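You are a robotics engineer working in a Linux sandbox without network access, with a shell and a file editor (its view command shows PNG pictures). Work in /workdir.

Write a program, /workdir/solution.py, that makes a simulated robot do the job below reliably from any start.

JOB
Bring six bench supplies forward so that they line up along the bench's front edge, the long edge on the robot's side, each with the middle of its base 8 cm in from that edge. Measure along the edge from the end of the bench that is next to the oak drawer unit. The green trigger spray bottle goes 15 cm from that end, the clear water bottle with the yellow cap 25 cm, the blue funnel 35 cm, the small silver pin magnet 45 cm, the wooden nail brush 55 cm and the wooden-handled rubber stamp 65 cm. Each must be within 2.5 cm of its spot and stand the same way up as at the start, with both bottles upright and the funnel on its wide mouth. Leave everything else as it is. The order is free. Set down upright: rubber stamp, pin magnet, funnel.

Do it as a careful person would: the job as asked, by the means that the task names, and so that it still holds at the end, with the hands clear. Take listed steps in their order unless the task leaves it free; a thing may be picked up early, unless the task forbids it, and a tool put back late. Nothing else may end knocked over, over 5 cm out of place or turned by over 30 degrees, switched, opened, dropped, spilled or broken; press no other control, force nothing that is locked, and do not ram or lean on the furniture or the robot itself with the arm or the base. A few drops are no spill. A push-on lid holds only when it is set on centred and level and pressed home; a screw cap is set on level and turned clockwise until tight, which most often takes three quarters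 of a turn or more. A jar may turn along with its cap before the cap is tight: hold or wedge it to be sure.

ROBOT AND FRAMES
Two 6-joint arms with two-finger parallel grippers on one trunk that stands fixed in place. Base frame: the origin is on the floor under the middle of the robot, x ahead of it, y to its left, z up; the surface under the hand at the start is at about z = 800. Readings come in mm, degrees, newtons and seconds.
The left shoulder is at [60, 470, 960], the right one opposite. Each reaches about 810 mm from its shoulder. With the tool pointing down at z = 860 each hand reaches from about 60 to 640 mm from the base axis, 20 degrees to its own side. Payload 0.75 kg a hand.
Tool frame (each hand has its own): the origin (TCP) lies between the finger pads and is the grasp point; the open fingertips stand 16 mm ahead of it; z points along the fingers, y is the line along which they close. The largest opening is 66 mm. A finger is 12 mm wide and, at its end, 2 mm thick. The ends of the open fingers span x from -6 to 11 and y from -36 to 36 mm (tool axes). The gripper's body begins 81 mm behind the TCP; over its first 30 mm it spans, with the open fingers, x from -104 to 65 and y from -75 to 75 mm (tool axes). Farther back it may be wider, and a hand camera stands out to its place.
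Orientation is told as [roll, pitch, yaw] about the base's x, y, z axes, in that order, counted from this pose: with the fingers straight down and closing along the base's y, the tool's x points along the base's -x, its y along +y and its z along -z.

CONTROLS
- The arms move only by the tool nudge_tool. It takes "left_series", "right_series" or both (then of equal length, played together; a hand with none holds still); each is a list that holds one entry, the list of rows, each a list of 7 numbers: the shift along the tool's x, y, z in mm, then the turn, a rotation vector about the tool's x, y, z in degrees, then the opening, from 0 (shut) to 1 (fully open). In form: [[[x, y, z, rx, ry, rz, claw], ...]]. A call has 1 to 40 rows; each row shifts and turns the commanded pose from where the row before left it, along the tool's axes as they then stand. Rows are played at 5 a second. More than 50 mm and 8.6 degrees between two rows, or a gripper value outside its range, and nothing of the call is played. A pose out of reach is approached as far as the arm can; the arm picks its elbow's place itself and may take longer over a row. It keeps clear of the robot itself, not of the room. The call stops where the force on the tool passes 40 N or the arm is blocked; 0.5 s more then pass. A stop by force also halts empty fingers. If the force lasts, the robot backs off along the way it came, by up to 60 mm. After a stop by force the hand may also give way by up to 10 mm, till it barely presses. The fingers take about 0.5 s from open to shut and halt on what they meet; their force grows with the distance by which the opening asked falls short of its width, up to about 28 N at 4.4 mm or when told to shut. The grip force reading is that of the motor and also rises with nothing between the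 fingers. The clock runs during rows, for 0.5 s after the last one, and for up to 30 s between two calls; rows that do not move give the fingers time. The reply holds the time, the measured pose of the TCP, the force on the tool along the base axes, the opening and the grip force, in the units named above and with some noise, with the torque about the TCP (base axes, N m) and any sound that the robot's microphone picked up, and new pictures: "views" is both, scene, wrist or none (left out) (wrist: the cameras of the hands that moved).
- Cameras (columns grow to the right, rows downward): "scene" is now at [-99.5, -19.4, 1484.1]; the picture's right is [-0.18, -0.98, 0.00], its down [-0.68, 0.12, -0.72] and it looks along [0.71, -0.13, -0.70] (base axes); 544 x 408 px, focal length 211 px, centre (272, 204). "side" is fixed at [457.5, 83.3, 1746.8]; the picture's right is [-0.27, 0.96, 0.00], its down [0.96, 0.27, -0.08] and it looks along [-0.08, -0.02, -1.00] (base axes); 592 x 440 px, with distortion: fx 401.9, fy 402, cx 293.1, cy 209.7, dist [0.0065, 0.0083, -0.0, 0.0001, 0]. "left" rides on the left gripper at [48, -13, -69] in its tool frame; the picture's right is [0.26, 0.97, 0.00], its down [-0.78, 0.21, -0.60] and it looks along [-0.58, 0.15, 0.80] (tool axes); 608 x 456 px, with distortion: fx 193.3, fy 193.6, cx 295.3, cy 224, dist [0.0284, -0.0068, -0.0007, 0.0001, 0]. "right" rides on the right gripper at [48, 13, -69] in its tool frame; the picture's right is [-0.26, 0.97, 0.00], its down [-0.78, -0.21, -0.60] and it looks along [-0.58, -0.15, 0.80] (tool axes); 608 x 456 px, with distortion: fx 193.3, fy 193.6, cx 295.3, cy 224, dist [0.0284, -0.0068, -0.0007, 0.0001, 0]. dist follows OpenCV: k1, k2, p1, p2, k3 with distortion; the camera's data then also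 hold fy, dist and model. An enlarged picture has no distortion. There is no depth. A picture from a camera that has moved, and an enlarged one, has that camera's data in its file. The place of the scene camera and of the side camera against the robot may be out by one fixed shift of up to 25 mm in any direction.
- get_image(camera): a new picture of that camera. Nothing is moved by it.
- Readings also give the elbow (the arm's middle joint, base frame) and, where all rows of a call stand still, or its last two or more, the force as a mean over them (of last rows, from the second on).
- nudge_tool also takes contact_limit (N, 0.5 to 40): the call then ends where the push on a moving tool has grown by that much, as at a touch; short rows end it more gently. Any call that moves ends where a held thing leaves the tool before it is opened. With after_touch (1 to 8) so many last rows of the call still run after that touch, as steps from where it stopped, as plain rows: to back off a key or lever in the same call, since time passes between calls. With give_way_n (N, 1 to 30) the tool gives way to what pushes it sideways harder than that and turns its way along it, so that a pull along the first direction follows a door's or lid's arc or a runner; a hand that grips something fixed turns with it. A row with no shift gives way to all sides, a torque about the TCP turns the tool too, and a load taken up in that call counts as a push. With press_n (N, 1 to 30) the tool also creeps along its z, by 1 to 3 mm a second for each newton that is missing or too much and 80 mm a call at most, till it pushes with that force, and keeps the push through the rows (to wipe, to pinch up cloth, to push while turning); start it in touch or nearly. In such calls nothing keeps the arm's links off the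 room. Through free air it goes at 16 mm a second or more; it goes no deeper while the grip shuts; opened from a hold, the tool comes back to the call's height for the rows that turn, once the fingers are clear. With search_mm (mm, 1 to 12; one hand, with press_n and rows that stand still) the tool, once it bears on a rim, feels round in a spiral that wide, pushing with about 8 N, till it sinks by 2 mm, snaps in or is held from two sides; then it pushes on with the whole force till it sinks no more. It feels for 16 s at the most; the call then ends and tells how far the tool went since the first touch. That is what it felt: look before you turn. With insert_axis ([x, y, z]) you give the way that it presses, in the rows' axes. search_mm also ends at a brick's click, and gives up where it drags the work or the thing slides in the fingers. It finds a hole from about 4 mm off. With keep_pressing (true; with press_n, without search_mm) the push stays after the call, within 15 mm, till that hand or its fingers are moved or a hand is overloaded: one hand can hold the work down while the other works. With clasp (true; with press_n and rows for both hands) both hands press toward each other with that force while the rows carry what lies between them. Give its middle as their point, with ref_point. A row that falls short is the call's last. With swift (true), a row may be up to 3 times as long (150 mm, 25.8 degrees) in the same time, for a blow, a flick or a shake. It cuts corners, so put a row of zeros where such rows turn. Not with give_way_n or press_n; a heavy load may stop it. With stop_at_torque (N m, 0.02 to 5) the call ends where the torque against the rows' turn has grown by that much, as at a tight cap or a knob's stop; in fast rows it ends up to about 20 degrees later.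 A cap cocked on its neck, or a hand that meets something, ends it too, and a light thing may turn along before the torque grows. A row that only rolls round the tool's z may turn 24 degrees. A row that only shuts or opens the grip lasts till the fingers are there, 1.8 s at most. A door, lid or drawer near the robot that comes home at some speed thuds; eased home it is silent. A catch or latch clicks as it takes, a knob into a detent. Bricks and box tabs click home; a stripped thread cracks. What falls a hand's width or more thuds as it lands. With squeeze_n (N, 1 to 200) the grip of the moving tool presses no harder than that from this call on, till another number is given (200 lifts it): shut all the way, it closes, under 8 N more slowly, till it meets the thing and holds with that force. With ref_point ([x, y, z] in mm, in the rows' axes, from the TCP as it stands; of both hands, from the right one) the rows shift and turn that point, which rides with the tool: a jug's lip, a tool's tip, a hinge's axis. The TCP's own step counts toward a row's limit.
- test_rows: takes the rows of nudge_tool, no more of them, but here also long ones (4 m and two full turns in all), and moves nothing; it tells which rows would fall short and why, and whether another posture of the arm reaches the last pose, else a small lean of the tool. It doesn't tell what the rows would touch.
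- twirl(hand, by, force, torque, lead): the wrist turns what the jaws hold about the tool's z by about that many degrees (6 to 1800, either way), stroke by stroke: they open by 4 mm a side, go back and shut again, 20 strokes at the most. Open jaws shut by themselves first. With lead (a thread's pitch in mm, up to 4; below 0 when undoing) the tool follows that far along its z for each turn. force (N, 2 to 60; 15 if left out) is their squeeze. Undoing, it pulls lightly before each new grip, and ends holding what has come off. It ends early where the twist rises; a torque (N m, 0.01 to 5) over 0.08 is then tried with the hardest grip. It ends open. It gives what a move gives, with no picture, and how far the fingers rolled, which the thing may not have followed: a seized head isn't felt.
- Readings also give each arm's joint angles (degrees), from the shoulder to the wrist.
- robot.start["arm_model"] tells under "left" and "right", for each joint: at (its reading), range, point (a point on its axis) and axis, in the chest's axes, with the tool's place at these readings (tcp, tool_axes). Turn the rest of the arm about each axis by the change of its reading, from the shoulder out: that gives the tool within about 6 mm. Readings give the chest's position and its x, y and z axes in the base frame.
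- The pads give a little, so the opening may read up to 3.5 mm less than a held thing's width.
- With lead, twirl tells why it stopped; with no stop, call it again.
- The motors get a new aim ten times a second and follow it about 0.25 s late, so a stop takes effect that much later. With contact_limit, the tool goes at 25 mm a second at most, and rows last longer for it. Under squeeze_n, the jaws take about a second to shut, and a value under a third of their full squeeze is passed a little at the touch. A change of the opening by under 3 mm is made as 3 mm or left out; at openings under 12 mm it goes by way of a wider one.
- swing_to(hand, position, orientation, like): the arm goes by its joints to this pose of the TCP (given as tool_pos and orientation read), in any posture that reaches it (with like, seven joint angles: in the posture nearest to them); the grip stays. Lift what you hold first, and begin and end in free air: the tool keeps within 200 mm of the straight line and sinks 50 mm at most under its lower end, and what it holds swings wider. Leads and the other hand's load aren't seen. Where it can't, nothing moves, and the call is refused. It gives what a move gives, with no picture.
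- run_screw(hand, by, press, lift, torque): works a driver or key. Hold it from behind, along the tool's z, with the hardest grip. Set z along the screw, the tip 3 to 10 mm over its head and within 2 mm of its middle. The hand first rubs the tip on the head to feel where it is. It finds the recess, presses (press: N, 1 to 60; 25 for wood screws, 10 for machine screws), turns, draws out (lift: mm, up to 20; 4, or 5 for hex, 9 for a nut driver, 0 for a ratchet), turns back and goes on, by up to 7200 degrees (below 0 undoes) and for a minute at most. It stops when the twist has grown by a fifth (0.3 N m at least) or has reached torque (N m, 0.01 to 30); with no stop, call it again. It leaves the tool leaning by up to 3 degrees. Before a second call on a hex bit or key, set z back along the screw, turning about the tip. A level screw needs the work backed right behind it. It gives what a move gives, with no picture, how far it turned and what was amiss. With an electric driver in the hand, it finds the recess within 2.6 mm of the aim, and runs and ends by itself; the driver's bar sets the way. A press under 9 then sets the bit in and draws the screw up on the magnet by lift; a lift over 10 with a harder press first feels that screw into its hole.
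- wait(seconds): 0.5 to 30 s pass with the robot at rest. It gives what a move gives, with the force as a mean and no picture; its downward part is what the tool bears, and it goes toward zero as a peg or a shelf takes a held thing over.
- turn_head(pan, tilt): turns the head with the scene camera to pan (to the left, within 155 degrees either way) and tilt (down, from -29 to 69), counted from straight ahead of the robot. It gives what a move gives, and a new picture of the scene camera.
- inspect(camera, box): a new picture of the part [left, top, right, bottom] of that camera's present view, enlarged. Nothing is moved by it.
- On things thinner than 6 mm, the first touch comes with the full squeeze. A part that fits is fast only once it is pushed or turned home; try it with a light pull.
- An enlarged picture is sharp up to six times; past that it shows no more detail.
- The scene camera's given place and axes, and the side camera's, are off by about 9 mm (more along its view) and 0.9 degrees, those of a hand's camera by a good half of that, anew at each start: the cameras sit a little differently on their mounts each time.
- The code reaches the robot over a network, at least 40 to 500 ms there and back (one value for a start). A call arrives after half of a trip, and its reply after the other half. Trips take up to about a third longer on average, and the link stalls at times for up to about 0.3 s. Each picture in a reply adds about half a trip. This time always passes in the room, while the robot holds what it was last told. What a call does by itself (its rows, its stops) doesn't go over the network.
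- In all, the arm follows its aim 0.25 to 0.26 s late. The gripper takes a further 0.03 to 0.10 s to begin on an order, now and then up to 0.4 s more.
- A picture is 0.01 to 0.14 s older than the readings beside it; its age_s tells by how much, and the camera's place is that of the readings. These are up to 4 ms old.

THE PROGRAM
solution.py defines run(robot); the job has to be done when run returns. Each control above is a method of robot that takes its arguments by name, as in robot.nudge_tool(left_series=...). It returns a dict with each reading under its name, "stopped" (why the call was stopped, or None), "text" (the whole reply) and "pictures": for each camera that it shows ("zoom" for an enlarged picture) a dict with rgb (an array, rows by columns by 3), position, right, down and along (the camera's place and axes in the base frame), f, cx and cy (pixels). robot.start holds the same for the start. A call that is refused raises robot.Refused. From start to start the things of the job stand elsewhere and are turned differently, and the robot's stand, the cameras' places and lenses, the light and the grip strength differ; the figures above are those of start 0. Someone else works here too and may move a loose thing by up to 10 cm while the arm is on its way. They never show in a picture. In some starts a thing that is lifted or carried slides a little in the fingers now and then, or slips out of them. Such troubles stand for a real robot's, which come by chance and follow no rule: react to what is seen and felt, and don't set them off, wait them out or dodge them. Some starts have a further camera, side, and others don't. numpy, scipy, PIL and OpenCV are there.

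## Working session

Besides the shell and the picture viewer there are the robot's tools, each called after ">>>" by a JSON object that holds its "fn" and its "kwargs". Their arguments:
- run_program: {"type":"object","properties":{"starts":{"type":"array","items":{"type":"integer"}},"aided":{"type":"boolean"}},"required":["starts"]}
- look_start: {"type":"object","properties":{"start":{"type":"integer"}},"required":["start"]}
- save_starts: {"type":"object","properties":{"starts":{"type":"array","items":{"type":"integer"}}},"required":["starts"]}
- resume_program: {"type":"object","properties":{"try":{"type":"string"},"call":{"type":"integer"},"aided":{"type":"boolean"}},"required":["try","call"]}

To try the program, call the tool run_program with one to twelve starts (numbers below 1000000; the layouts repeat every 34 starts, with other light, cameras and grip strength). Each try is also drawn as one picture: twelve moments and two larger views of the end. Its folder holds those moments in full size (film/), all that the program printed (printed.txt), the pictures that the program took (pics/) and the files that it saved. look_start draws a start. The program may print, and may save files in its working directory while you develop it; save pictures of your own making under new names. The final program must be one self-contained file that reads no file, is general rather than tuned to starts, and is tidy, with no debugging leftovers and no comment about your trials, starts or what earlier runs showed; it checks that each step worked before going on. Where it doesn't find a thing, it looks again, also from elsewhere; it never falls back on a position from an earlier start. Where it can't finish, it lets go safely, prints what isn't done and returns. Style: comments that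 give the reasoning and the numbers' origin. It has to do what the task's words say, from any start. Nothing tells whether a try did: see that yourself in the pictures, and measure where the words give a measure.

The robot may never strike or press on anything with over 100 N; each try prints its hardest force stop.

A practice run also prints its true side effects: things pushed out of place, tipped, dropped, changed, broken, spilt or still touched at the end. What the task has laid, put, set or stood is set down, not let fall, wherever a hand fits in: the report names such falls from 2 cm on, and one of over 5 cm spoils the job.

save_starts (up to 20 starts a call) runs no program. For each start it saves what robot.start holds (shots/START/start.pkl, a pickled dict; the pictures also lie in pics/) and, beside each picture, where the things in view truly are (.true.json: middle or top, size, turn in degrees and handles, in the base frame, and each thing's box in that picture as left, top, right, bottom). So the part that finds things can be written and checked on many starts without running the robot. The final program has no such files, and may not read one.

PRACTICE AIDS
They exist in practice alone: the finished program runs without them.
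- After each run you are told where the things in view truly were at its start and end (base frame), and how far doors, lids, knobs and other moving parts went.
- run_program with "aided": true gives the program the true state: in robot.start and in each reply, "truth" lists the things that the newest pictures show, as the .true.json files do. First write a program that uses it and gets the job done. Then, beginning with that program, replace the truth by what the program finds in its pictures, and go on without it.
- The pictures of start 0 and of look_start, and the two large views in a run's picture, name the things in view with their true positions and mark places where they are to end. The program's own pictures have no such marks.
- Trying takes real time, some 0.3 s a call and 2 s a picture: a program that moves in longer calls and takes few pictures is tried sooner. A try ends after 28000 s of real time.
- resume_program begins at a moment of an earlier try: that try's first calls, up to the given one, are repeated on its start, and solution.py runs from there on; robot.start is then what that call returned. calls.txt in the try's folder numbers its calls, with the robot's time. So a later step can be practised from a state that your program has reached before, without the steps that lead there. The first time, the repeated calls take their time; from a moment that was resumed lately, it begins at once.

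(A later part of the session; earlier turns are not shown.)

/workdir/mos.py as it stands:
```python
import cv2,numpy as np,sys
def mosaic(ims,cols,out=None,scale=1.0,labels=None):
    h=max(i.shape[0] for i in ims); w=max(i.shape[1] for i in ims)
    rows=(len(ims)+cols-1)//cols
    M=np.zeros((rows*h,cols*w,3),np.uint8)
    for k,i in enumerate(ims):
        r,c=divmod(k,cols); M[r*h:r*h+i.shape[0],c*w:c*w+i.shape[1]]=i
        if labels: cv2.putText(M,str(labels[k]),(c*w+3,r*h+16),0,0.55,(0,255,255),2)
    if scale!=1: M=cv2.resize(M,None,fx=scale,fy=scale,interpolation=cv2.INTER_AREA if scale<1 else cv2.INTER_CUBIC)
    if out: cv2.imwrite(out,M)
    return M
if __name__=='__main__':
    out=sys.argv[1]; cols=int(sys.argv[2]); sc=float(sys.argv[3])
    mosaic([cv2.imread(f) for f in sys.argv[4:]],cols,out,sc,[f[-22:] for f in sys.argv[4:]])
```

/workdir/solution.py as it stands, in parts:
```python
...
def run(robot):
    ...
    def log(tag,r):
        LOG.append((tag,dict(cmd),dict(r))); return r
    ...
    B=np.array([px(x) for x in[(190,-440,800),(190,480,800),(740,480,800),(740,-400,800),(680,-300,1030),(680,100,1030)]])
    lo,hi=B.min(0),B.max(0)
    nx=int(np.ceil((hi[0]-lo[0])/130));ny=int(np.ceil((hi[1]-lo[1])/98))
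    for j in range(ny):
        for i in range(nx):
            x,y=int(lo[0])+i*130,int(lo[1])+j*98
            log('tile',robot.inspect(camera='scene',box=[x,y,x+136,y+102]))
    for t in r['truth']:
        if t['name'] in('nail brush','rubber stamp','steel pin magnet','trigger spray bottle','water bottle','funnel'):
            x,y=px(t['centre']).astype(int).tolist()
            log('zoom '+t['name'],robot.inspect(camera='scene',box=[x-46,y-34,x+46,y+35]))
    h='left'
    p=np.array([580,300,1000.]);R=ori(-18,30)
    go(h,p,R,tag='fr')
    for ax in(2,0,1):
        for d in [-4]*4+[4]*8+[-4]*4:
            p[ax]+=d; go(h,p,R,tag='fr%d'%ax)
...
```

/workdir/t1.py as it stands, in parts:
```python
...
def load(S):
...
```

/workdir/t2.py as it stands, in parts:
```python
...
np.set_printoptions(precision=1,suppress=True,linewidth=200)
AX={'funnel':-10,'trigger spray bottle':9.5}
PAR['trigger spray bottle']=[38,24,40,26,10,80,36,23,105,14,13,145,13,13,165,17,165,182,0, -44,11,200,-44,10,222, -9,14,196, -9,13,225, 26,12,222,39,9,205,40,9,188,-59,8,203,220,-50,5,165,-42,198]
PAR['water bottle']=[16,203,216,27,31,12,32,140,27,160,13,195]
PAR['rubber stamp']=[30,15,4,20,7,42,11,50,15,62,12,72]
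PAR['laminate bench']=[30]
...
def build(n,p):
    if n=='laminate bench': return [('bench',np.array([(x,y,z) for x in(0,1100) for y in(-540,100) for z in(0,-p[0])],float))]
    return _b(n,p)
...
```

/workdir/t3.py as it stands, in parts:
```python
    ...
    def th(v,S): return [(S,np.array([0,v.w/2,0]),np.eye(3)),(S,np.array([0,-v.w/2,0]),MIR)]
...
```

View /workdir/v/a.png

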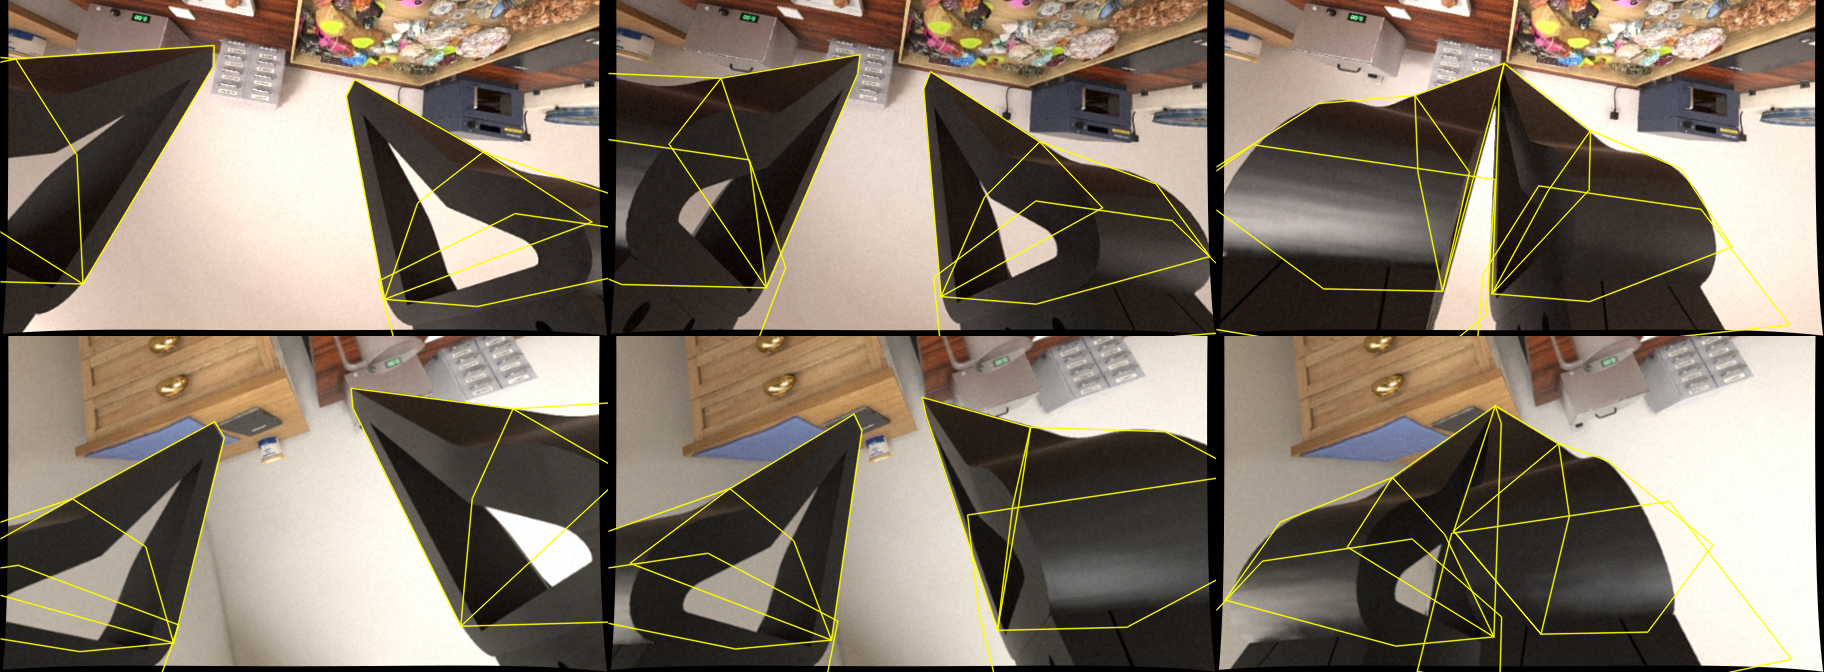

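```bash
cd /workdir; mkdir -p src
cat > src/p0.py <<'E'
"""Line up six bench supplies along the front edge of the bench.

The head camera maps the bench: outlines of simple solid models are fitted to enlarged
pictures.  The same fit, in a hand's own camera, tells where that hand truly is, which the
joint readings give only to some degrees.  A planner chooses the order, the hand and the lean of
each grip.  Every step is checked, and after every move the bench is mapped anew.

Units are mm, degrees and N.  Rotation vectors inside fits are in radians.
"""
import itertools

import cv2
import numpy as np
from scipy.spatial import ConvexHull, cKDTree
from scipy.spatial.transform import Rotation

TOP = 800.0                     # the bench top; the map takes it as exact
UP = np.array([0.0, 0.0, 1.0])
EDGE_IN = 80.0                  # from the task: every base this far in from the front edge


class Trouble(Exception):
    """A step did not work; the hand has to let go, withdraw and look again."""


# ------------------------------------------------------------------ rotations

def about(axis, degrees):
    """Rotation matrices about the x, y or z axis (0, 1, 2), for an angle or an array of them."""
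    a = np.radians(np.asarray(degrees, float))
    i, j = (axis + 1) % 3, (axis + 2) % 3
    R = np.zeros(a.shape + (3, 3))
    R[..., axis, axis] = 1
    R[..., i, i] = R[..., j, j] = np.cos(a)
    R[..., j, i], R[..., i, j] = np.sin(a), -np.sin(a)
    return R


def turn(vector):
    return Rotation.from_rotvec(vector).as_matrix()


def vector_of(R):
    return Rotation.from_matrix(R).as_rotvec()


def flip(R):
    return np.swapaxes(R, -1, -2)


def wrap(degrees):
    return (degrees + 180) % 360 - 180


def ramp(x, zero, one):
    return np.clip((x - zero) / (one - zero), 0, 1)


def spread(mm, degrees):
    """Covariance of a pose from the deviations of its place and of its turn, per axis."""
    return np.diag(np.r_[np.ones(3) * mm, np.radians(np.ones(3) * degrees)] ** 2) + 1e-12 * np.eye(6)


# ------------------------------------------------------------------ the things
# Each thing is a list of (colour, points) whose convex hulls make up its solid, with the origin
# in the middle of its base.  The sizes were measured on enlarged pictures of the things.

def rings(*levels, n=24, power=2.0):
    """Level rings (z, radius[, radius along y[, middle's x]]); a higher power squares them."""
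    t = np.arange(n) * 2 * np.pi / n
    k = (abs(np.cos(t)) ** power + abs(np.sin(t)) ** power) ** (-1 / power)
    points = []
    for z, rx, *more in levels:
        ry, x = (more + [0])[:2] if more else (rx, 0)
        points.append(np.c_[x + rx * k * np.cos(t), ry * k * np.sin(t), np.full(n, z)])
    return np.vstack(points)


def slab(*corners):
    """A solid that is symmetric in y, from its corners (x, half width, z)."""
    return np.array([(x, side * w, z) for x, w, z in corners for side in (-1, 1)], float)


def skin(parts, cell=8.0):
    """Points about a cell apart on the surface of a solid, for judging clearances."""
    points = []
    for _, corners in parts:
        for triangle in corners[ConvexHull(corners).simplices]:
            n = int(np.ptp(triangle, axis=0).max() / (cell / 2)) + 1
            mix = np.array([(i, j, n - i - j) for i in range(n + 1) for j in range(n + 1 - i)]) / n
            points.append(mix @ triangle)
    points = np.vstack(points)
    return points[np.unique(np.round(points / cell), axis=0, return_index=True)[1]]


class Kind:
    """What is known of one of the six things, and how it is gripped.

    parts: the solid; the first part is the one that is searched for by its colour.
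    along: its spot, from the end of the bench.   period: the turn after which it looks the same.
    height, width: of the gripped place, on its axis.   flat: gripped on faces across its y.
    opening: of the fingers on the way in and out.   squeeze: the grip force.
    """

    def __init__(self, name, along, period, height, width, flat, opening, squeeze, parts):
        self.name, self.along, self.period, self.parts = name, along, period, parts
        self.height, self.width, self.flat = height, width, flat
        self.opening, self.squeeze = opening, squeeze
        self.skin = skin(parts)


# The spots are the task's, except that the funnel (115 mm across) and the water bottle (64 mm)
# would stand only 10 mm apart there: they and their neighbours give way by up to 6 of the 25 mm
# allowed.  The full bottles get the whole grip force, the light things a gentle one.
KINDS = [
    Kind("spray bottle", 150 - 5, 360, 208, 24, True, 56, 28, [
        ("green", np.vstack([rings((0, 38, 24), (10, 40, 26), (80, 40, 26), n=32, power=2.5),
                             rings((100, 33, 23), (137, 14, 13))])),
        ("green", rings((137, 13), (163, 13), n=16)),
        ("orange", rings((163, 16.5), (180, 16.5))),
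        ("orange", rings((180, 11), (197, 11), n=16)),
        ("white", slab((-45, 11, 204), (-45, 11, 224), (-14, 13, 196), (26, 11, 221),
                       (34, 10, 208), (39, 7, 187))),
        ("orange", slab((-59, 7.5, 207), (-59, 7.5, 222), (-45, 7.5, 207), (-45, 7.5, 222))),
        ("orange", slab((-46, 7, 158), (-42, 7, 158), (-44, 7, 201), (-35, 7, 201)))]),
    Kind("water bottle", 250 - 6, 0, 207, 32, False, 62, 28, [
        ("yellow", rings((198, 15.8), (215, 15.8), (217, 14))),
        ("clear", rings((0, 28), (14, 31.5), (128, 32.5), (158, 24), (198, 11)))]),
    Kind("funnel", 350 + 6, 360, 104, 14, False, 48, 14, [
        ("blue", rings((0, 57.2), (5, 57.2), (71.5, 8.7), n=36)),
        ("blue", rings((71.5, 8.7), (125, 5.9), n=16)),
        ("blue", rings((0, 16, 10, 61.5), (2, 16, 10, 61.5), n=12))]),
    Kind("nail brush", 550, 180, 25, 36, True, 60, 14, [
        ("wood", rings((16.3, 47.2, 18), (31.4, 47.2, 18), (34, 46, 15.7), n=48, power=6)),
        (None, rings((0, 41, 13), (16.3, 41, 13), n=16, power=6))]),
    Kind("rubber stamp", 650, 180, 60, 32, False, 60, 14, [
        ("wood", rings((37.5, 7.8), (52.6, 14.1), (61.2, 16.2), (69.4, 14.2), (75, 9.5), (78, 3))),
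        ("wood", rings((15, 7.8), (37.5, 7.8), n=16)),
        ("wood", rings((5, 31, 15.5), (15, 31, 15.5), n=48, power=14)),
        (None, rings((0, 29, 14), (5, 29, 14), n=16, power=14))]),
    Kind("pin magnet", 450 + 3, 0, 23, 15, False, 44, 14, [
        ("steel", rings((0, 10.8), (4.5, 10.8), (8.5, 4.2))),
        ("steel", rings((8.5, 4.2), (20, 4.2), n=12)),
        ("steel", rings((20, 4.2), (22, 7.5), (26, 7.5)))]),
]

# The near corner of the bench's top plate, 34 mm thick; x runs inward, y along the front edge.
BENCH = [("bench", np.array([(x, y, z) for x in (0, 640) for y in (0, 1000) for z in (0, -34.3)]))]

# One finger in the tool's axes, y counted from its pad: the wedge at its end, whose straight edges
# were measured in the hand's camera, and the bulk behind it, which only hides things.
FINGER = [
    ("finger", np.array([(7.2, 0, 16), (-2.7, 0, 16), (27.4, 6.6, -55), (-27, 6.6, -55),
                         (17, 20.9, -31.9), (-12, 20.9, -31.9)])),
    (None, np.array([(x, y, z) for y, z in ((19, -27), (33, -31), (40, -45), (32, -62), (5, -62))
                     for x in (-22, 3 - 0.45 * z)]))]


class Body:
    """A solid, a camera or a hand at a pose in the map."""

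    def __init__(self, p, R, parts=(), kind=None):
        self.p, self.R, self.kind = np.array(p, float), np.array(R, float), kind
        self.parts = kind.parts if kind else parts

    def copy(self):
        return Body(self.p, self.R, self.parts, self.kind)

    def place(self, points):
        return points @ self.R.T + self.p

    def offset_from(self, other):
        return np.r_[self.p - other.p, vector_of(self.R @ other.R.T)]

    @property
    def yaw(self):
        return np.degrees(np.arctan2(self.R[1, 0] - self.R[0, 1], self.R[0, 0] + self.R[1, 1]))

    @property
    def lean(self):
        return np.degrees(np.arccos(np.clip(self.R[2, 2], -1, 1)))

    @property
    def points(self):
        return self.place(self.kind.skin)


def fingers(tool, opening):
    return [Body(tool.p + side * opening / 2 * tool.R[:, 1], tool.R * [1, side, 1], FINGER)
            for side in (1, -1)]

E
cat > src/p1.py <<'E'

# ------------------------------------------------------------------ pictures

def likeness(logs, colour):
    """How much each pixel looks like a colour, 0 to 1, from the logarithms of red, green, blue.

    Ratios of the channels do not change with brightness.  The limits lie between the values of
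    the thing and those of the red-brown bench, with room for the cameras' colour casts.
    """
    red, green, blue = logs
    a, b = red - green, green - blue
    if colour == "blue":
        return ramp(b, -0.1, -0.3) * ramp(a, 0.05, -0.1)
    if colour == "green":
        return ramp(a, -0.05, -0.25) * ramp(b, 0, 0.15)
    if colour == "yellow":
        return ramp(b - a, 0.15, 0.35) * ramp(a, -0.2, -0.05) * ramp(a, 0.45, 0.3) * ramp(green, 4.3, 4.7)
    if colour == "orange":
        return ramp(b - a, 0.05, 0.25) * ramp(a, 0, 0.1) * ramp(b, 0.35, 0.5)
    if colour == "wood":
        return ramp(a - b, 0.2, 0.05) * ramp(a, 0.5, 0.4) * ramp(a, -0.1, -0.03) * ramp(green, 4.4, 4.8)
    if colour == "white":
        return ramp(np.hypot(a, b), 0.25, 0.12) * ramp(green, 4.6, 5)
    if colour in ("steel", "clear"):
        return ramp(abs(a + b), 0.6, 0.3)
    if colour == "finger":
        return ramp(green, 4.9, 4.6) * np.maximum(ramp(a, 0.45, 0.3), ramp(red, 4.3, 4.0))
    return ramp(a, 0.3, 0.45) * ramp(a - b, -0.05, 0.1)            # the bench


def camera_of(picture):
    axes = np.array([picture["right"], picture["down"], picture["along"]], float).T
    return Body(picture["position"], turn(vector_of(axes)))


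class View:
    """A picture without distortion, from a camera that rides on a carrier at a mount."""

    def __init__(self, picture, carrier, mount=None):
        self.carrier, self.mount = carrier, mount or Body(np.zeros(3), np.eye(3))
        self.rgb, self.f = np.ascontiguousarray(picture["rgb"]), picture["f"]
        self.centre = np.array([picture["cx"], picture["cy"]]) - 0.5
        if picture.get("dist") is not None:
            lens = [np.array([[self.f, 0, self.centre[0]], [0, fy, self.centre[1]], [0, 0, 1]])
                    for fy in (picture["fy"], self.f)]
            self.rgb = cv2.undistort(self.rgb, lens[0], np.array(picture["dist"], float), None, lens[1])
        self.size = np.array(self.rgb.shape[1::-1])
        self.logs = cv2.split(np.log(cv2.GaussianBlur(self.rgb.astype(np.float32), (0, 0), 0.7) + 10))
        self.maps = {}

    @property
    def camera(self):
        return Body(self.carrier.place(self.mount.p), self.carrier.R @ self.mount.R)

    def colour(self, name):
        if name not in self.maps:
            self.maps[name] = likeness(self.logs, name)
        return self.maps[name]

    def project(self, points):
        """Pixels and depths of points of the map."""
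        camera = self.camera
        c = (points - camera.p) @ camera.R
        return c[..., :2] / np.maximum(c[..., 2:], 5) * self.f + self.centre, c[..., 2]

    def on_level(self, pixels, z):
        """Where the rays through pixels meet the level z."""
        camera = self.camera
        rays = np.insert((np.asarray(pixels, float) - self.centre) / self.f, 2, 1, axis=-1) @ camera.R.T
        return camera.p + rays * (z - camera.p[2]) / np.minimum(rays[..., 2:], -1e-3)

    def pick(self, image, pixels):
        """The values of an image at pixels; those outside take the border's."""
        at = np.clip(np.round(pixels).astype(int), 0, self.size - 1)
        return image[at[..., 1], at[..., 0]]

    def inside(self, pixels, border=5):
        return ((pixels > border) & (pixels < self.size - 1 - border)).all(-1)


def stitch(tiles):
    """One picture from enlarged tiles of the same view."""
    corners = -np.array([(tile["cx"], tile["cy"]) for tile in tiles])
    origin = corners.min(0)
    at = np.round(corners - origin).astype(int)
    h, w = tiles[0]["rgb"].shape[:2]
    rgb = np.zeros((at[:, 1].max() + h, at[:, 0].max() + w, 3), np.uint8)
    for tile, (x, y) in zip(tiles, at):
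        rgb[y:y + h, x:x + w] = tile["rgb"]
    return dict(tiles[0], rgb=rgb, cx=-origin[0], cy=-origin[1])


# ------------------------------------------------------------------ fitting outlines

def render(view, bodies):
    """The parts in view, far ones first, and an image of their numbers (255: none)."""
    drawn = []
    for body in bodies:
        for colour, corners in body.parts:
            points = body.place(corners)
            pixels, depth = view.project(points)
            if depth.min() > 8:
                hull = cv2.convexHull(pixels.astype(np.float32), returnPoints=False)[:, 0]
                drawn.append((depth.mean(), body, colour, points[hull], pixels[hull], depth[hull]))
    drawn.sort(key=lambda part: -part[0])
    labels = np.full(view.size[::-1], 255, np.uint8)
    for number, part in enumerate(drawn):
        cv2.fillConvexPoly(labels, np.round(part[4] * 8).astype(np.int32), number, 8, 3)
    return drawn, labels


def outline(view, bodies, wanted=None, step=3.0):
    """Samples of the visible outlines: (body, colour, points, pixels, outward normals) per part."""
    drawn, labels = render(view, bodies)
    found = []
    for number, (_, body, colour, points, pixels, depth) in enumerate(drawn):
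        if colour is None or (wanted is not None and body not in wanted):
            continue
        sides = np.roll(pixels, -1, 0) - pixels
        lengths = np.linalg.norm(sides, axis=1)
        ends = np.r_[0, np.cumsum(lengths)]
        s = np.arange(step / 2, ends[-1], step)
        i = np.searchsorted(ends, s, "right") - 1
        j, t = (i + 1) % len(pixels), (s - ends[i]) / lengths[i]
        at = pixels[i] + sides[i] * t[:, None]
        normals = np.c_[sides[i, 1], -sides[i, 0]] / lengths[i, None]
        t = (t / depth[j] / (t / depth[j] + (1 - t) / depth[i]))[:, None]     # perspective
        on = points[i] * (1 - t) + points[j] * t
        # An edge shows only where its own part lies inside, and nothing nearer or alike outside.
        own, masks = np.zeros(256, bool), np.zeros(256, bool)
        for other, part in enumerate(drawn):
            own[other] = part[2] == colour and part[1] is body
            masks[other] = part[2] == colour or other > number
        keep = view.inside(at) & own[view.pick(labels, at - 2 * normals)]
        for out in (2, 4):
            keep &= ~masks[view.pick(labels, at + out * normals)]
        local = (on - body.p) @ body.R
        if colour == "bench":           # only the front edge and the end are edges of the bench
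            keep &= (local[:, 0] < 1) | (local[:, 1] < 1)
        if colour == "finger":          # the wedge's back runs into the rest of the finger
            keep &= local[:, 2] > -45
        if keep.any():
            found.append((body, colour, on[keep], at[keep], normals[keep]))
    return found


def nearest_edges(view, colour, pixels, normals, reach):
    """For each sample: how far out the colour ends in the picture, and how clearly (0 to 1)."""
    s = np.arange(-reach - 4, reach + 4.5)
    line = (pixels[:, None] + s[:, None] * normals[:, None]).astype(np.float32)
    like, rgb = (cv2.remap(image, line, None, cv2.INTER_LINEAR, borderMode=cv2.BORDER_REPLICATE)
                 .astype(np.float32) for image in (view.colour(colour), view.rgb))
    i, row = np.arange(3, len(s) - 3), np.arange(len(pixels))
    drop = np.clip(sum(like[:, i - k] - like[:, i + k] for k in (1, 2, 3)) / 3, 0, 1)
    slope = np.linalg.norm(rgb[:, i + 1] - rgb[:, i - 1] + (rgb[:, i + 2] - rgb[:, i - 2]) / 2, axis=2)
    merit = drop * np.sqrt(slope) * (1 - 0.4 * (s[i] / (reach + 1)) ** 2)
    best = merit[:, 1:-1].argmax(1) + 1
    for _ in range(2):      # the colour picks the edge; the steepest slope places it
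        here = slope[row, best]
        best += np.where(slope[row, best + 1] > here, 1, np.where(slope[row, best - 1] > here, -1, 0))
        best = np.clip(best, 1, len(i) - 2)
    low, mid, high = (slope[row, best + k] for k in (-1, 0, 1))
    fraction = np.clip((high - low) / 2 / np.maximum(2 * mid - low - high, 1e-3), -0.7, 0.7)
    return s[i][best] + fraction, np.clip(2 * drop[row, best], 0, 1) * ramp(mid, 10, 40)


def best_shift(view, samples, radius):
    """The shift in the picture that best lays outlines on their colours, and its mean merit."""
    if not samples:
        return np.zeros(2), 0.0
    steps = np.linspace(-radius, radius, 2 * int(min(radius / 1.5, 20)) + 1)
    shifts = np.stack(np.meshgrid(steps, steps), -1).reshape(-1, 2)
    thin = 1 + sum(len(part[3]) for part in samples) // 150
    merit, count = np.zeros(len(shifts)), 0
    for _, colour, _, pixels, normals in samples:
        at, out = pixels[::thin] + shifts[:, None], normals[::thin]
        for gap in (2, 4):
            like = view.colour(colour)
            merit += (view.pick(like, at - gap * out) - view.pick(like, at + gap * out)).sum(1)
            count += len(out)
    merit *= 1 - 0.15 * (shifts ** 2).sum(1) / radius ** 2
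    return shifts[merit.argmax()], merit.max() / count


def fit(views, bodies, loose, reaches=(8, 5, 3, 3), shift=None):
    """Moves the loose bodies and carriers {body: covariance} till the outlines meet the pictures.

    It is a robust Gauss-Newton fit that searches ever less far (reaches, px).  With shift, the
    first step follows that shift of the picture instead.  Returns the remaining covariances.
    """
    slots = {body: slice(6 * k, 6 * k + 6) for k, body in enumerate(loose)}
    before = [body.copy() for body in loose]
    prior = np.zeros((6 * len(loose),) * 2)
    for body, slot in slots.items():
        prior[slot, slot] = np.linalg.inv(loose[body])
    normal = prior
    for reach in ((None,) if shift is not None else ()) + tuple(reaches):
        rows, gaps, weights = [], [], []
        for view in views:
            camera = view.camera
            wanted = None if view.carrier in slots else slots
            for body, colour, points, pixels, normals in outline(view, bodies, wanted):
                if colour == "finger" and len(bodies) > 2:      # they ride with the camera
                    continue
                gap, weight = (nearest_edges(view, colour, pixels, normals, reach) if reach
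                               else (normals @ shift, np.full(len(pixels), 0.1)))
                c = (points - camera.p) @ camera.R
                g = np.c_[normals, -(normals * c[:, :2]).sum(1) / c[:, 2]] * view.f / c[:, 2:] @ camera.R.T
                row = np.zeros((len(g), len(prior)))
                for mover, sign in ((body, 1), (view.carrier, -1)):
                    if mover in slots:
                        row[:, slots[mover]] = sign * np.c_[g, np.cross(points - mover.p, g)]
                # Neighbouring samples err alike, so a long outline counts for less per sample.
                rows.append(row), gaps.append(gap), weights.append(weight * 8 / (len(g) + 20))
        if not rows:
            break
        A, gap, weight = np.vstack(rows), np.concatenate(gaps), np.concatenate(weights)
        pull = prior @ np.concatenate([body.offset_from(old) for body, old in zip(loose, before)])
        x = np.zeros(len(prior))
        for scale in (reach, reach / 2, max(reach / 4, 1.2)) if reach else (1e3,):
            w = weight / (1 + ((gap - A @ x) / scale) ** 2) ** 2
            normal = A.T @ (A * w[:, None]) + prior
            x = np.linalg.solve(normal, A.T @ (w * gap) - pull)
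        for body, slot in slots.items():
            body.p, body.R = body.p + x[slot][:3], turn(x[slot][3:]) @ body.R
    covariance = np.linalg.inv(normal)
    return {body: covariance[slot, slot] for body, slot in slots.items()}


def agreement(view, bodies, body):
    """The share of a body's visible outline that the picture bears out, and the samples' number."""
    good = [np.zeros(0)]
    for _, colour, _, pixels, normals in outline(view, bodies, [body], 2.0):
        gap, weight = nearest_edges(view, colour, pixels, normals, 4)
        good.append(ramp(weight, 0.1, 0.5) * ramp(abs(gap), 3.0, 1.2))
    good = np.concatenate(good)
    return good.sum() / (len(good) + 3), len(good)


def filling(view, bodies, body):
    """The shares of a body's visible area that show its own colours and that show bare bench."""
    drawn, labels = render(view, bodies)
    own, bare, area = 0.0, 0.0, 1.0
    for number, (_, owner, colour, _, pixels, _) in enumerate(drawn):
        if owner is body and colour not in (None, "clear"):
            (x0, y0), (x1, y1) = np.maximum([pixels.min(0), pixels.max(0) + 1], 0).astype(int)
            box = np.s_[y0:y1, x0:x1]
            mask = labels[box] == number
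            own += view.colour(colour)[box][mask].sum()
            bare += view.colour("bench")[box][mask].sum()
            area += mask.sum()
    return own / area, bare / area


# ------------------------------------------------------------------ finding the bench and the things

STANDING = spread([15, 15, 0], [0, 0, 20])      # a thing on the bench can only slide and turn
FIELD = np.array([[10, 10], [540, 900]])        # the part of the bench that the arms can reach


def find_bench(view):
    """The bench's corner next to the drawer unit, from the largest red-brown patch; or None."""
    mask = (cv2.GaussianBlur(view.colour("bench"), (0, 0), 2) > 0.5).astype(np.uint8)
    _, labels, stats, _ = cv2.connectedComponentsWithStats(cv2.morphologyEx(mask, cv2.MORPH_OPEN, np.ones((7, 7))))
    if len(stats) < 2:
        return None
    pixels = np.argwhere(labels[::2, ::2] == 1 + stats[1:, cv2.CC_STAT_AREA].argmax())[:, ::-1] * 2
    # Seen from the robot, the patch ends at the lower edge of the plate's front.
    low = view.on_level(pixels, TOP + BENCH[0][1][:, 2].min())
    corner = low[(low[:, 0] + low[:, 1]).argmin()]
    ys = corner[1] + np.arange(40, 640, 30)
    xs = np.array([low[abs(low[:, 1] - y) < 3, 0].min(initial=1e4) for y in ys])
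    yaw = np.degrees(np.median(np.arctan2(xs[:10] - xs[10:], ys[10:] - ys[:10])))
    bench = Body([corner[0], corner[1], TOP], about(2, yaw), BENCH)
    fit([view], [bench], {bench: spread([20, 20, 0], [0, 0, 3])}, (20, 12, 8))
    return bench


def in_field(bench, points):
    local = ((points - bench.p) @ bench.R)[..., :2]
    return ((local > FIELD[0]) & (local < FIELD[1])).all(-1)


def gap_between(points, others):
    return cKDTree(others).query(points)[0].min() if len(others) else np.inf


def credit(view, others, thing):
    """0 to 1: how well a thing at this pose explains the picture; a hidden part earns little."""
    share, seen = agreement(view, others + [thing], thing)
    whole = sum(len(part[3]) for part in outline(view, [thing], step=2.0))
    own, _ = filling(view, others + [thing], thing)
    return share * ramp(own, 0.1, 0.6) * ramp(seen / max(whole, 1), 0.1, 0.55)


def colour_peaks(view, bench, kind, others, count=10):
    """Pixels where a patch like the first part of a thing lies, apart from the other things."""
    colour, corners = kind.parts[0]
    depth = view.project(bench.place(FIELD.mean(0) @ np.eye(2, 3)))[1]
    width = np.sort(np.ptp(corners, axis=0))[1] * view.f / max(depth, 200)
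    like = view.colour(colour) * (render(view, others)[1] == 255)
    small = cv2.resize(like, None, fx=0.5, fy=0.5, interpolation=cv2.INTER_AREA)
    blob = cv2.GaussianBlur(small, (0, 0), width / 8) - cv2.GaussianBlur(small, (0, 0), width / 2.5)
    peaks = np.argwhere((blob == cv2.dilate(blob, np.ones((int(width / 3) | 1,) * 2))) & (blob > 0.05))
    peaks = peaks[np.argsort(-blob[tuple(peaks.T)])][:, ::-1] * 2 + 0.5
    return peaks[in_field(bench, view.on_level(peaks, TOP + corners[:, 2].mean()))][:count], width


def find_thing(view, bench, kind, others):
    """The best pose of a thing in a picture and its credit: every colour patch, at every turn."""
    peaks, width = colour_peaks(view, bench, kind, others, 25 if kind.parts[0][0] == "steel" else 8)
    middle = kind.parts[0][1].mean(0)
    guesses = []
    for peak, yaw in itertools.product(peaks, np.arange(0, max(kind.period, 1), 22.5)):
        R = bench.R @ about(2, yaw)
        thing = Body(view.on_level(peak, TOP + middle[2]) - R @ middle, R, kind=kind)
        shift, merit = best_shift(view, outline(view, [thing]), max(width / 2.5, 6))
        guesses.append((merit, thing, shift))
    best, best_credit = None, 0.0
    for _, thing, shift in sorted(guesses, key=lambda guess: -guess[0])[:8]:
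        fit([view], others + [thing], {thing: STANDING}, (6, 4, 3), shift)
        earned = credit(view, others, thing)
        if earned > best_credit and all(gap_between(thing.points, other.points) > 2 for other in others if other.kind):
            best, best_credit = thing, earned
    return best, best_credit

E
cat > build.py <<'E'
import sys,glob
s=''.join(open(f).read() for f in sorted(glob.glob('src/p[0-9].py')))
open('lib.py','w').write(s)
if len(sys.argv)>1: open('solution.py','w').write(s+(open('src/dev.py').read() if sys.argv[1]=='dev' else ''))
E
cat > dv.py <<'E'
import pickle,glob,json,time
from lib import *
from mos import mosaic
np.set_printoptions(precision=1,suppress=True,linewidth=200)
TN={'trigger spray bottle':'spray bottle','water bottle':'water bottle','funnel':'funnel','nail brush':'nail brush','rubber stamp':'rubber stamp','steel pin magnet':'pin magnet'}
K={k.name:k for k in KINDS};AX={'funnel':-10,'spray bottle':9.5}
def true_things(tr):
    out={}
    for t in tr:
        if t['name'] in TN:
            n=TN[t['name']];R=about(2,t['yaw']);out[n]=Body(np.array([*t['centre'][:2],t['foot_top_z'][0]])+R[:,0]*AX.get(n,0),R,kind=K[n]);out[n].tilt=t['tilt']
        if t['name']=='laminate bench': out['bench']=Body([t['centre'][0]-540,t['centre'][1]-1100,800],np.eye(3),BENCH)
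    return out
def draw(v,bodies,scale=1,col=(0,255,255)):
    im=cv2.resize(v.rgb[...,::-1],None,fx=scale,fy=scale,interpolation=cv2.INTER_CUBIC)
    for b,c,X,q,n in outline(v,bodies):
        g,w=nearest_edges(v,c,q,n,4)
        for a,ok in zip(q,(abs(g)<2)&(w>.3)): cv2.circle(im,tuple(np.round((a+.5)*scale-.5).astype(int).tolist()),1 if scale>1 else 0,(0,255,0) if ok else (255,0,255),-1)
    return im
E
cat > t4.py <<'E'
from dv import *
ims=[]
for s in (2,3,8,10,19,23):
    L=pickle.load(open(f'runs/005_start{s}/log.pkl','rb'));t0=time.time()
    T=true_things([r for t,c,r in L if t=='head'][0]['truth'])
    pic=stitch([r['pictures']['zoom'] for t,c,r in L if t=='tile']);cam=camera_of(pic);v=View(pic,cam);c0=cam.copy()
    b=find_bench(v);th=[];cr=[]
    for k in KINDS:
        t,c=find_thing(v,b,k,th);cr.append(round(c,2))
        if t: th.append(t)
    fit([v],[b]+th,{cam:spread(15,.7),b:spread([30,30,0],[0,0,3]),**{t:spread([30,30,0],[0,0,20]) for t in th}},(8,6,4,3,3))
    print(s,np.array(cr).tolist(),round(time.time()-t0,1),b.p-T['bench'].p,b.yaw.round(2),agreement(v,[b]+th,b),cam.offset_from(c0)*[1,1,1,57,57,57])
    print('   ',[(((t.p-b.p)@b.R-(T[t.kind.name].p-T['bench'].p))[:2].round(1).tolist(),int(wrap(t.yaw-T[t.kind.name].yaw))) for t in th if t.kind.name in T])
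    ims.append(draw(v,[b]+th)[50:750,200:1250])
mosaic(ims[4:],2,'v/a.png')
E
python3 build.py; python3 t4.py
```

```text
2 [0.64, 0.42, 0.78, 0.49, 0.24, 0.67] 1.2 [20.7  7.2  0. ] 0.43 (np.float64(0.6356841987560663), 897) [-9.   0.4 15.3  0.1 -0.1 -0. ]
    [([-19.6, 1.1], 0), ([-19.8, -0.8], 85), ([-21.2, -2.8], 87), ([358.2, 154.7], 91), ([100.0, -91.8], 86), ([-19.1, -1.9], 172)]
3 [0.57, 0.65, 0.81, 0.61, 0.97, 0.78] 1.0 [ 27.3 -13.2   0. ] 0.28 (np.float64(0.8968801110043758), 721) [ 11.1   0.  -14.4   0.1   0.2  -0. ]
    [([-17.6, 2.0], 0), ([-18.7, 1.2], 87), ([-18.9, 0.5], 91), ([213.1, -142.9], -164), ([-19.8, 0.2], -179), ([-19.8, 0.4], 32)]
8 [0.79, 0.78, 0.88, 0.63, 0.32, 0.8] 1.1 [29.5 -7.3  0. ] 0.04 (np.float64(0.8183817744728963), 684) [ 4.9  0.4 -8.1 -0.   0.   0. ]
    [([-15.6, 1.2], 0), ([-16.0, 0.6], 81), ([-16.0, 0.6], -150), ([325.3, -130.7], -162), ([5.5, 22.7], 94), ([-16.6, 1.1], 46)]
10 [0.74, 0.77, 0.9, 0.59, 0.93, 0.78] 1.1 [29.9 13.3  0. ] -0.78 (np.float64(0.752387471759013), 738) [ 4.4  1.  -7.3 -0.2  0.1  0. ]
    [([-16.1, 0.5], 0), ([-17.0, -0.3], 176), ([-15.6, 0.1], 1), ([268.4, -38.8], -159), ([-17.0, 0.4], 179), ([-10.1, 4.4], 8)]
19 [0.76, 0.51, 0.92, 0.64, 0.97, 0.66] 1.3 [14.9 -6.3  0. ] 0.16 (np.float64(0.48872137376165153), 827) [-6.3  1.4 -0.9 -0.3 -0.6  0. ]
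    [([-18.4, 0.9], 0), ([-19.7, 0.1], 94), ([-21.1, -1.2], 1), ([346.0, -65.2], -165), ([-19.5, -0.7], 179), ([-21.9, -1.0], 100)]
23 [0.65, 0.19, 0.97, 0.57, 0.83, 0.8] 1.2 [18.5 -9.9  0. ] 0.97 (np.float64(0.8042347711435701), 757) [ 1.8 -0.5  0.1  0.1  0.2 -0. ]
    [([-16.4, 0.9], 0), ([-17.0, -0.3], 91), ([-16.8, -0.8], 3), ([223.7, -146.2], -163), ([-16.4, -0.5], -179), ([-16.1, -0.3], -69)]
```

```bash
cd /workdir; cat > t5.py <<'E'
from dv import *
ims=[]
for s in (2,10):
    L=pickle.load(open(f'runs/005_start{s}/log.pkl','rb'))
    pic=stitch([r['pictures']['zoom'] for t,c,r in L if t=='tile']);cam=camera_of(pic);v=View(pic,cam)
    ims.append((np.dstack([v.colour('steel'),v.colour('wood'),v.colour('bench')])*255).astype(np.uint8)[:740,:1300])
for s in (2,3,8,10,19,23):
    L=pickle.load(open(f'runs/005_start{s}/log.pkl','rb'))
    pic=stitch([r['pictures']['zoom'] for t,c,r in L if t=='tile']);cam=camera_of(pic);v=View(pic,cam);b=find_bench(v)
    for y in (100,500):
        X=b.place(np.array([[0,y+d,z] for z in np.arange(40,-80,-8.) for d in range(-40,40,2)]));q,_=v.project(X)
        l=np.array([v.pick(c,q).reshape(15,-1).mean(1) for c in v.logs]);print(s,y,' '.join('%d/%d/%d'%(100*(r-g),100*(g-b_),np.exp(g)) for r,g,b_ in l.T[1:13]))
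mosaic(ims,2,'v/a.png',scale=.6)
E
python3 t5.py
```

```text
2 100 59/44/120 60/41/114 58/29/90 60/33/98 60/34/100 61/39/108 60/44/117 60/41/115 59/30/99 45/23/75 38/27/74 39/28/75
2 500 68/55/98 67/44/85 67/42/81 67/48/89 67/42/81 67/34/69 68/39/79 68/47/90 56/37/121 45/30/92 43/28/88 38/25/80
3 100 59/57/128 59/53/123 61/41/92 60/43/101 60/44/105 60/50/114 59/52/129 61/45/103 43/22/119 31/26/79 33/27/80 35/29/83
3 500 59/40/73 60/42/75 57/31/61 59/44/73 59/40/69 56/31/59 57/33/66 58/36/68 46/27/94 36/29/85 34/28/83 30/26/77
8 100 58/39/95 54/29/83 52/27/86 55/29/85 57/32/90 58/38/99 58/40/109 58/32/91 44/20/101 36/28/59 36/30/60 38/32/62
8 500 64/45/68 60/35/57 59/38/66 62/43/64 59/35/60 57/29/53 60/35/58 62/38/59 53/32/76 36/30/71 34/30/72 31/29/69
10 100 66/54/79 65/45/68 64/39/62 66/44/63 67/48/67 66/52/75 66/54/82 68/48/64 45/20/81 34/24/51 35/27/52 37/28/54
10 500 65/44/80 63/35/69 62/36/73 64/42/77 62/35/70 60/29/62 63/34/68 65/38/70 51/30/97 40/28/72 38/27/68 33/24/63
19 100 67/57/92 66/56/97 66/50/87 65/41/69 67/44/74 68/48/77 66/53/86 65/52/93 66/42/73 47/23/67 39/30/50 40/30/51
19 500 64/39/62 65/43/67 60/30/55 61/38/63 61/37/62 58/28/55 59/28/55 61/35/61 61/40/70 46/33/62 44/32/61 40/29/55
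23 100 61/57/102 64/47/76 61/45/84 63/50/80 63/53/86 62/57/95 60/57/104 64/51/80 38/16/111 34/21/62 35/23/64 36/25/65
23 500 63/48/75 62/36/58 62/46/71 63/46/69 60/36/63 59/30/58 62/37/64 64/43/65 48/28/95 38/26/70 35/24/67 31/22/60
```

View /workdir/v/a.png

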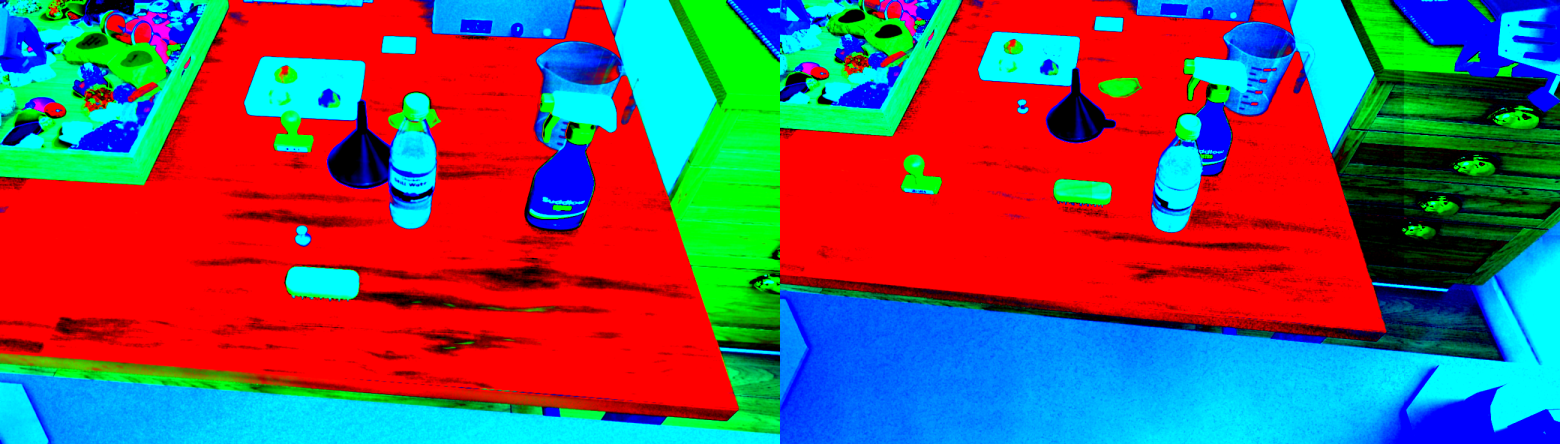

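```bash
cd /workdir; python3 - <<'E'
s=open('src/p0.py').read()
a=s.index("# The near corner of the bench's top plate");b=s.index("# One finger in")
s=s[:a]+'''# The bench top, from its near corner by the drawer unit: x runs inward, y along the front edge.
BENCH = [("top", np.array([(x, y, 0.0) for x in (0, 640) for y in (0, 1000)]))]

'''+s[b:]
open('src/p0.py','w').write(s)
s=open('src/p1.py').read()
s=s.replace('''    return ramp(a, 0.3, 0.45) * ramp(a - b, -0.05, 0.1)            # the bench
''','''    bench = ramp(a, 0.3, 0.45) * ramp(a - b, -0.2, 0.0)
    if colour == "top":     # the top is redder than the plate's front face by about 0.25 in a
        usual = np.median(a[bench > 0.9]) if bench.max() > 0.9 else 0.6
        return ramp(a, usual - 0.27, usual - 0.05)
    return bench
''')
s=s.replace('if colour == "bench":           # only','if colour == "top":             # only')
s=s.replace('cv2.GaussianBlur(view.colour("bench"), (0, 0), 2) > 0.5','cv2.GaussianBlur(view.colour("top"), (0, 0), 2) > 0.55')
s=s.replace('''    # Seen from the robot, the patch ends at the lower edge of the plate's front.
    low = view.on_level(pixels, TOP + BENCH[0][1][:, 2].min())
''','''    low = view.on_level(pixels, TOP)
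''').replace("low","flat") if False else s.replace('''    # Seen from the robot, the patch ends at the lower edge of the plate's front.
    low = view.on_level(pixels, TOP + BENCH[0][1][:, 2].min())
    corner = low[(low[:, 0] + low[:, 1]).argmin()]
    ys = corner[1] + np.arange(40, 640, 30)
    xs = np.array([low[abs(low[:, 1] - y) < 3, 0].min(initial=1e4) for y in ys])
''','''    patch = view.on_level(pixels, TOP)
    corner = patch[(patch[:, 0] + patch[:, 1]).argmin()]
    ys = corner[1] + np.arange(40, 640, 30)
    xs = np.array([patch[abs(patch[:, 1] - y) < 3, 0].min(initial=1e4) for y in ys])
''')
s=s.replace("width = np.sort(np.ptp(corners, axis=0))[1] * view.f / max(depth, 200)","width = np.sort(np.ptp(corners, axis=0))[1:].mean() * view.f / max(depth, 200)")
open('src/p1.py','w').write(s)
E
python3 build.py; python3 t4.py
```

```text
2 [0.64, 0.42, 0.78, 0.77, 0.24, 0.67] 1.7 [3.9 6.7 0. ] 0.34 (np.float64(0.8835194015425807), 903) [-9.7  0.3 14.9  0.1 -0.2 -0. ]
    [([-2.8, 1.3], 0), ([-3.3, -0.4], 87), ([-6.5, -2.4], 88), ([-1.4, -0.8], -179), ([115.9, -90.7], 86), ([-3.0, -1.7], 172)]
3 [0.57, 0.65, 0.83, 0.92, 0.97, 0.77] 1.4 [  8.9 -13.2   0. ] 0.25 (np.float64(0.9484540815568414), 726) [  9.8  -0.2 -14.8   0.1   0.   -0. ]
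    [([1.9, 1.9], 0), ([1.5, 1.6], 87), ([0.9, 1.3], 87), ([0.8, 1.4], -179), ([0.1, 1.6], -179), ([0.2, 1.5], 32)]
8 [0.79, 0.77, 0.88, 0.94, 0.74, 0.8] 1.3 [12.7 -7.1  0. ] 0.04 (np.float64(0.932789068216704), 688) [ 5.   0.6 -8.  -0.   0.   0. ]
    [([1.3, 1.2], 0), ([1.2, 0.6], 80), ([1.0, 0.7], -150), ([0.6, 1.0], 179), ([6.6, 5.1], -179), ([0.4, 1.2], 46)]
10 [0.75, 0.75, 0.9, 0.93, 0.93, 0.78] 1.2 [13.  13.9  0. ] -0.82 (np.float64(0.9266733110600374), 743) [ 3.8  0.9 -7.  -0.2 -0.   0. ]
    [([1.9, 0.2], 0), ([0.5, -0.4], 174), ([1.4, 0.3], 0), ([1.1, 0.1], 179), ([0.7, 1.2], 179), ([6.5, 4.2], 8)]
19 [0.75, 0.51, 0.92, 0.92, 0.97, 0.65] 1.6 [-4.2 -6.   0. ] 0.11 (np.float64(0.8190769671583451), 832) [-5.9  1.7 -1.  -0.3 -0.6  0. ]
    [([0.6, 0.8], 0), ([-0.6, 0.0], 90), ([-3.3, -1.6], 1), ([0.3, -0.1], -179), ([-0.7, -1.0], 179), ([-10.0, -0.9], 98)]
23 [0.65, 0.19, 0.97, 0.55, 0.83, 0.84] 1.4 [  3.9 -10.2   0. ] 1.06 (np.float64(0.9118849412583623), 762) [ 1.3 -1.1  0.9  0.2  0.1 -0. ]
    [([-0.8, 0.4], 0), ([-1.4, -0.6], 90), ([-1.0, -1.1], 2), ([239.4, -148.1], -163), ([-0.4, 0.0], -179), ([-0.3, 0.1], -69)]
```

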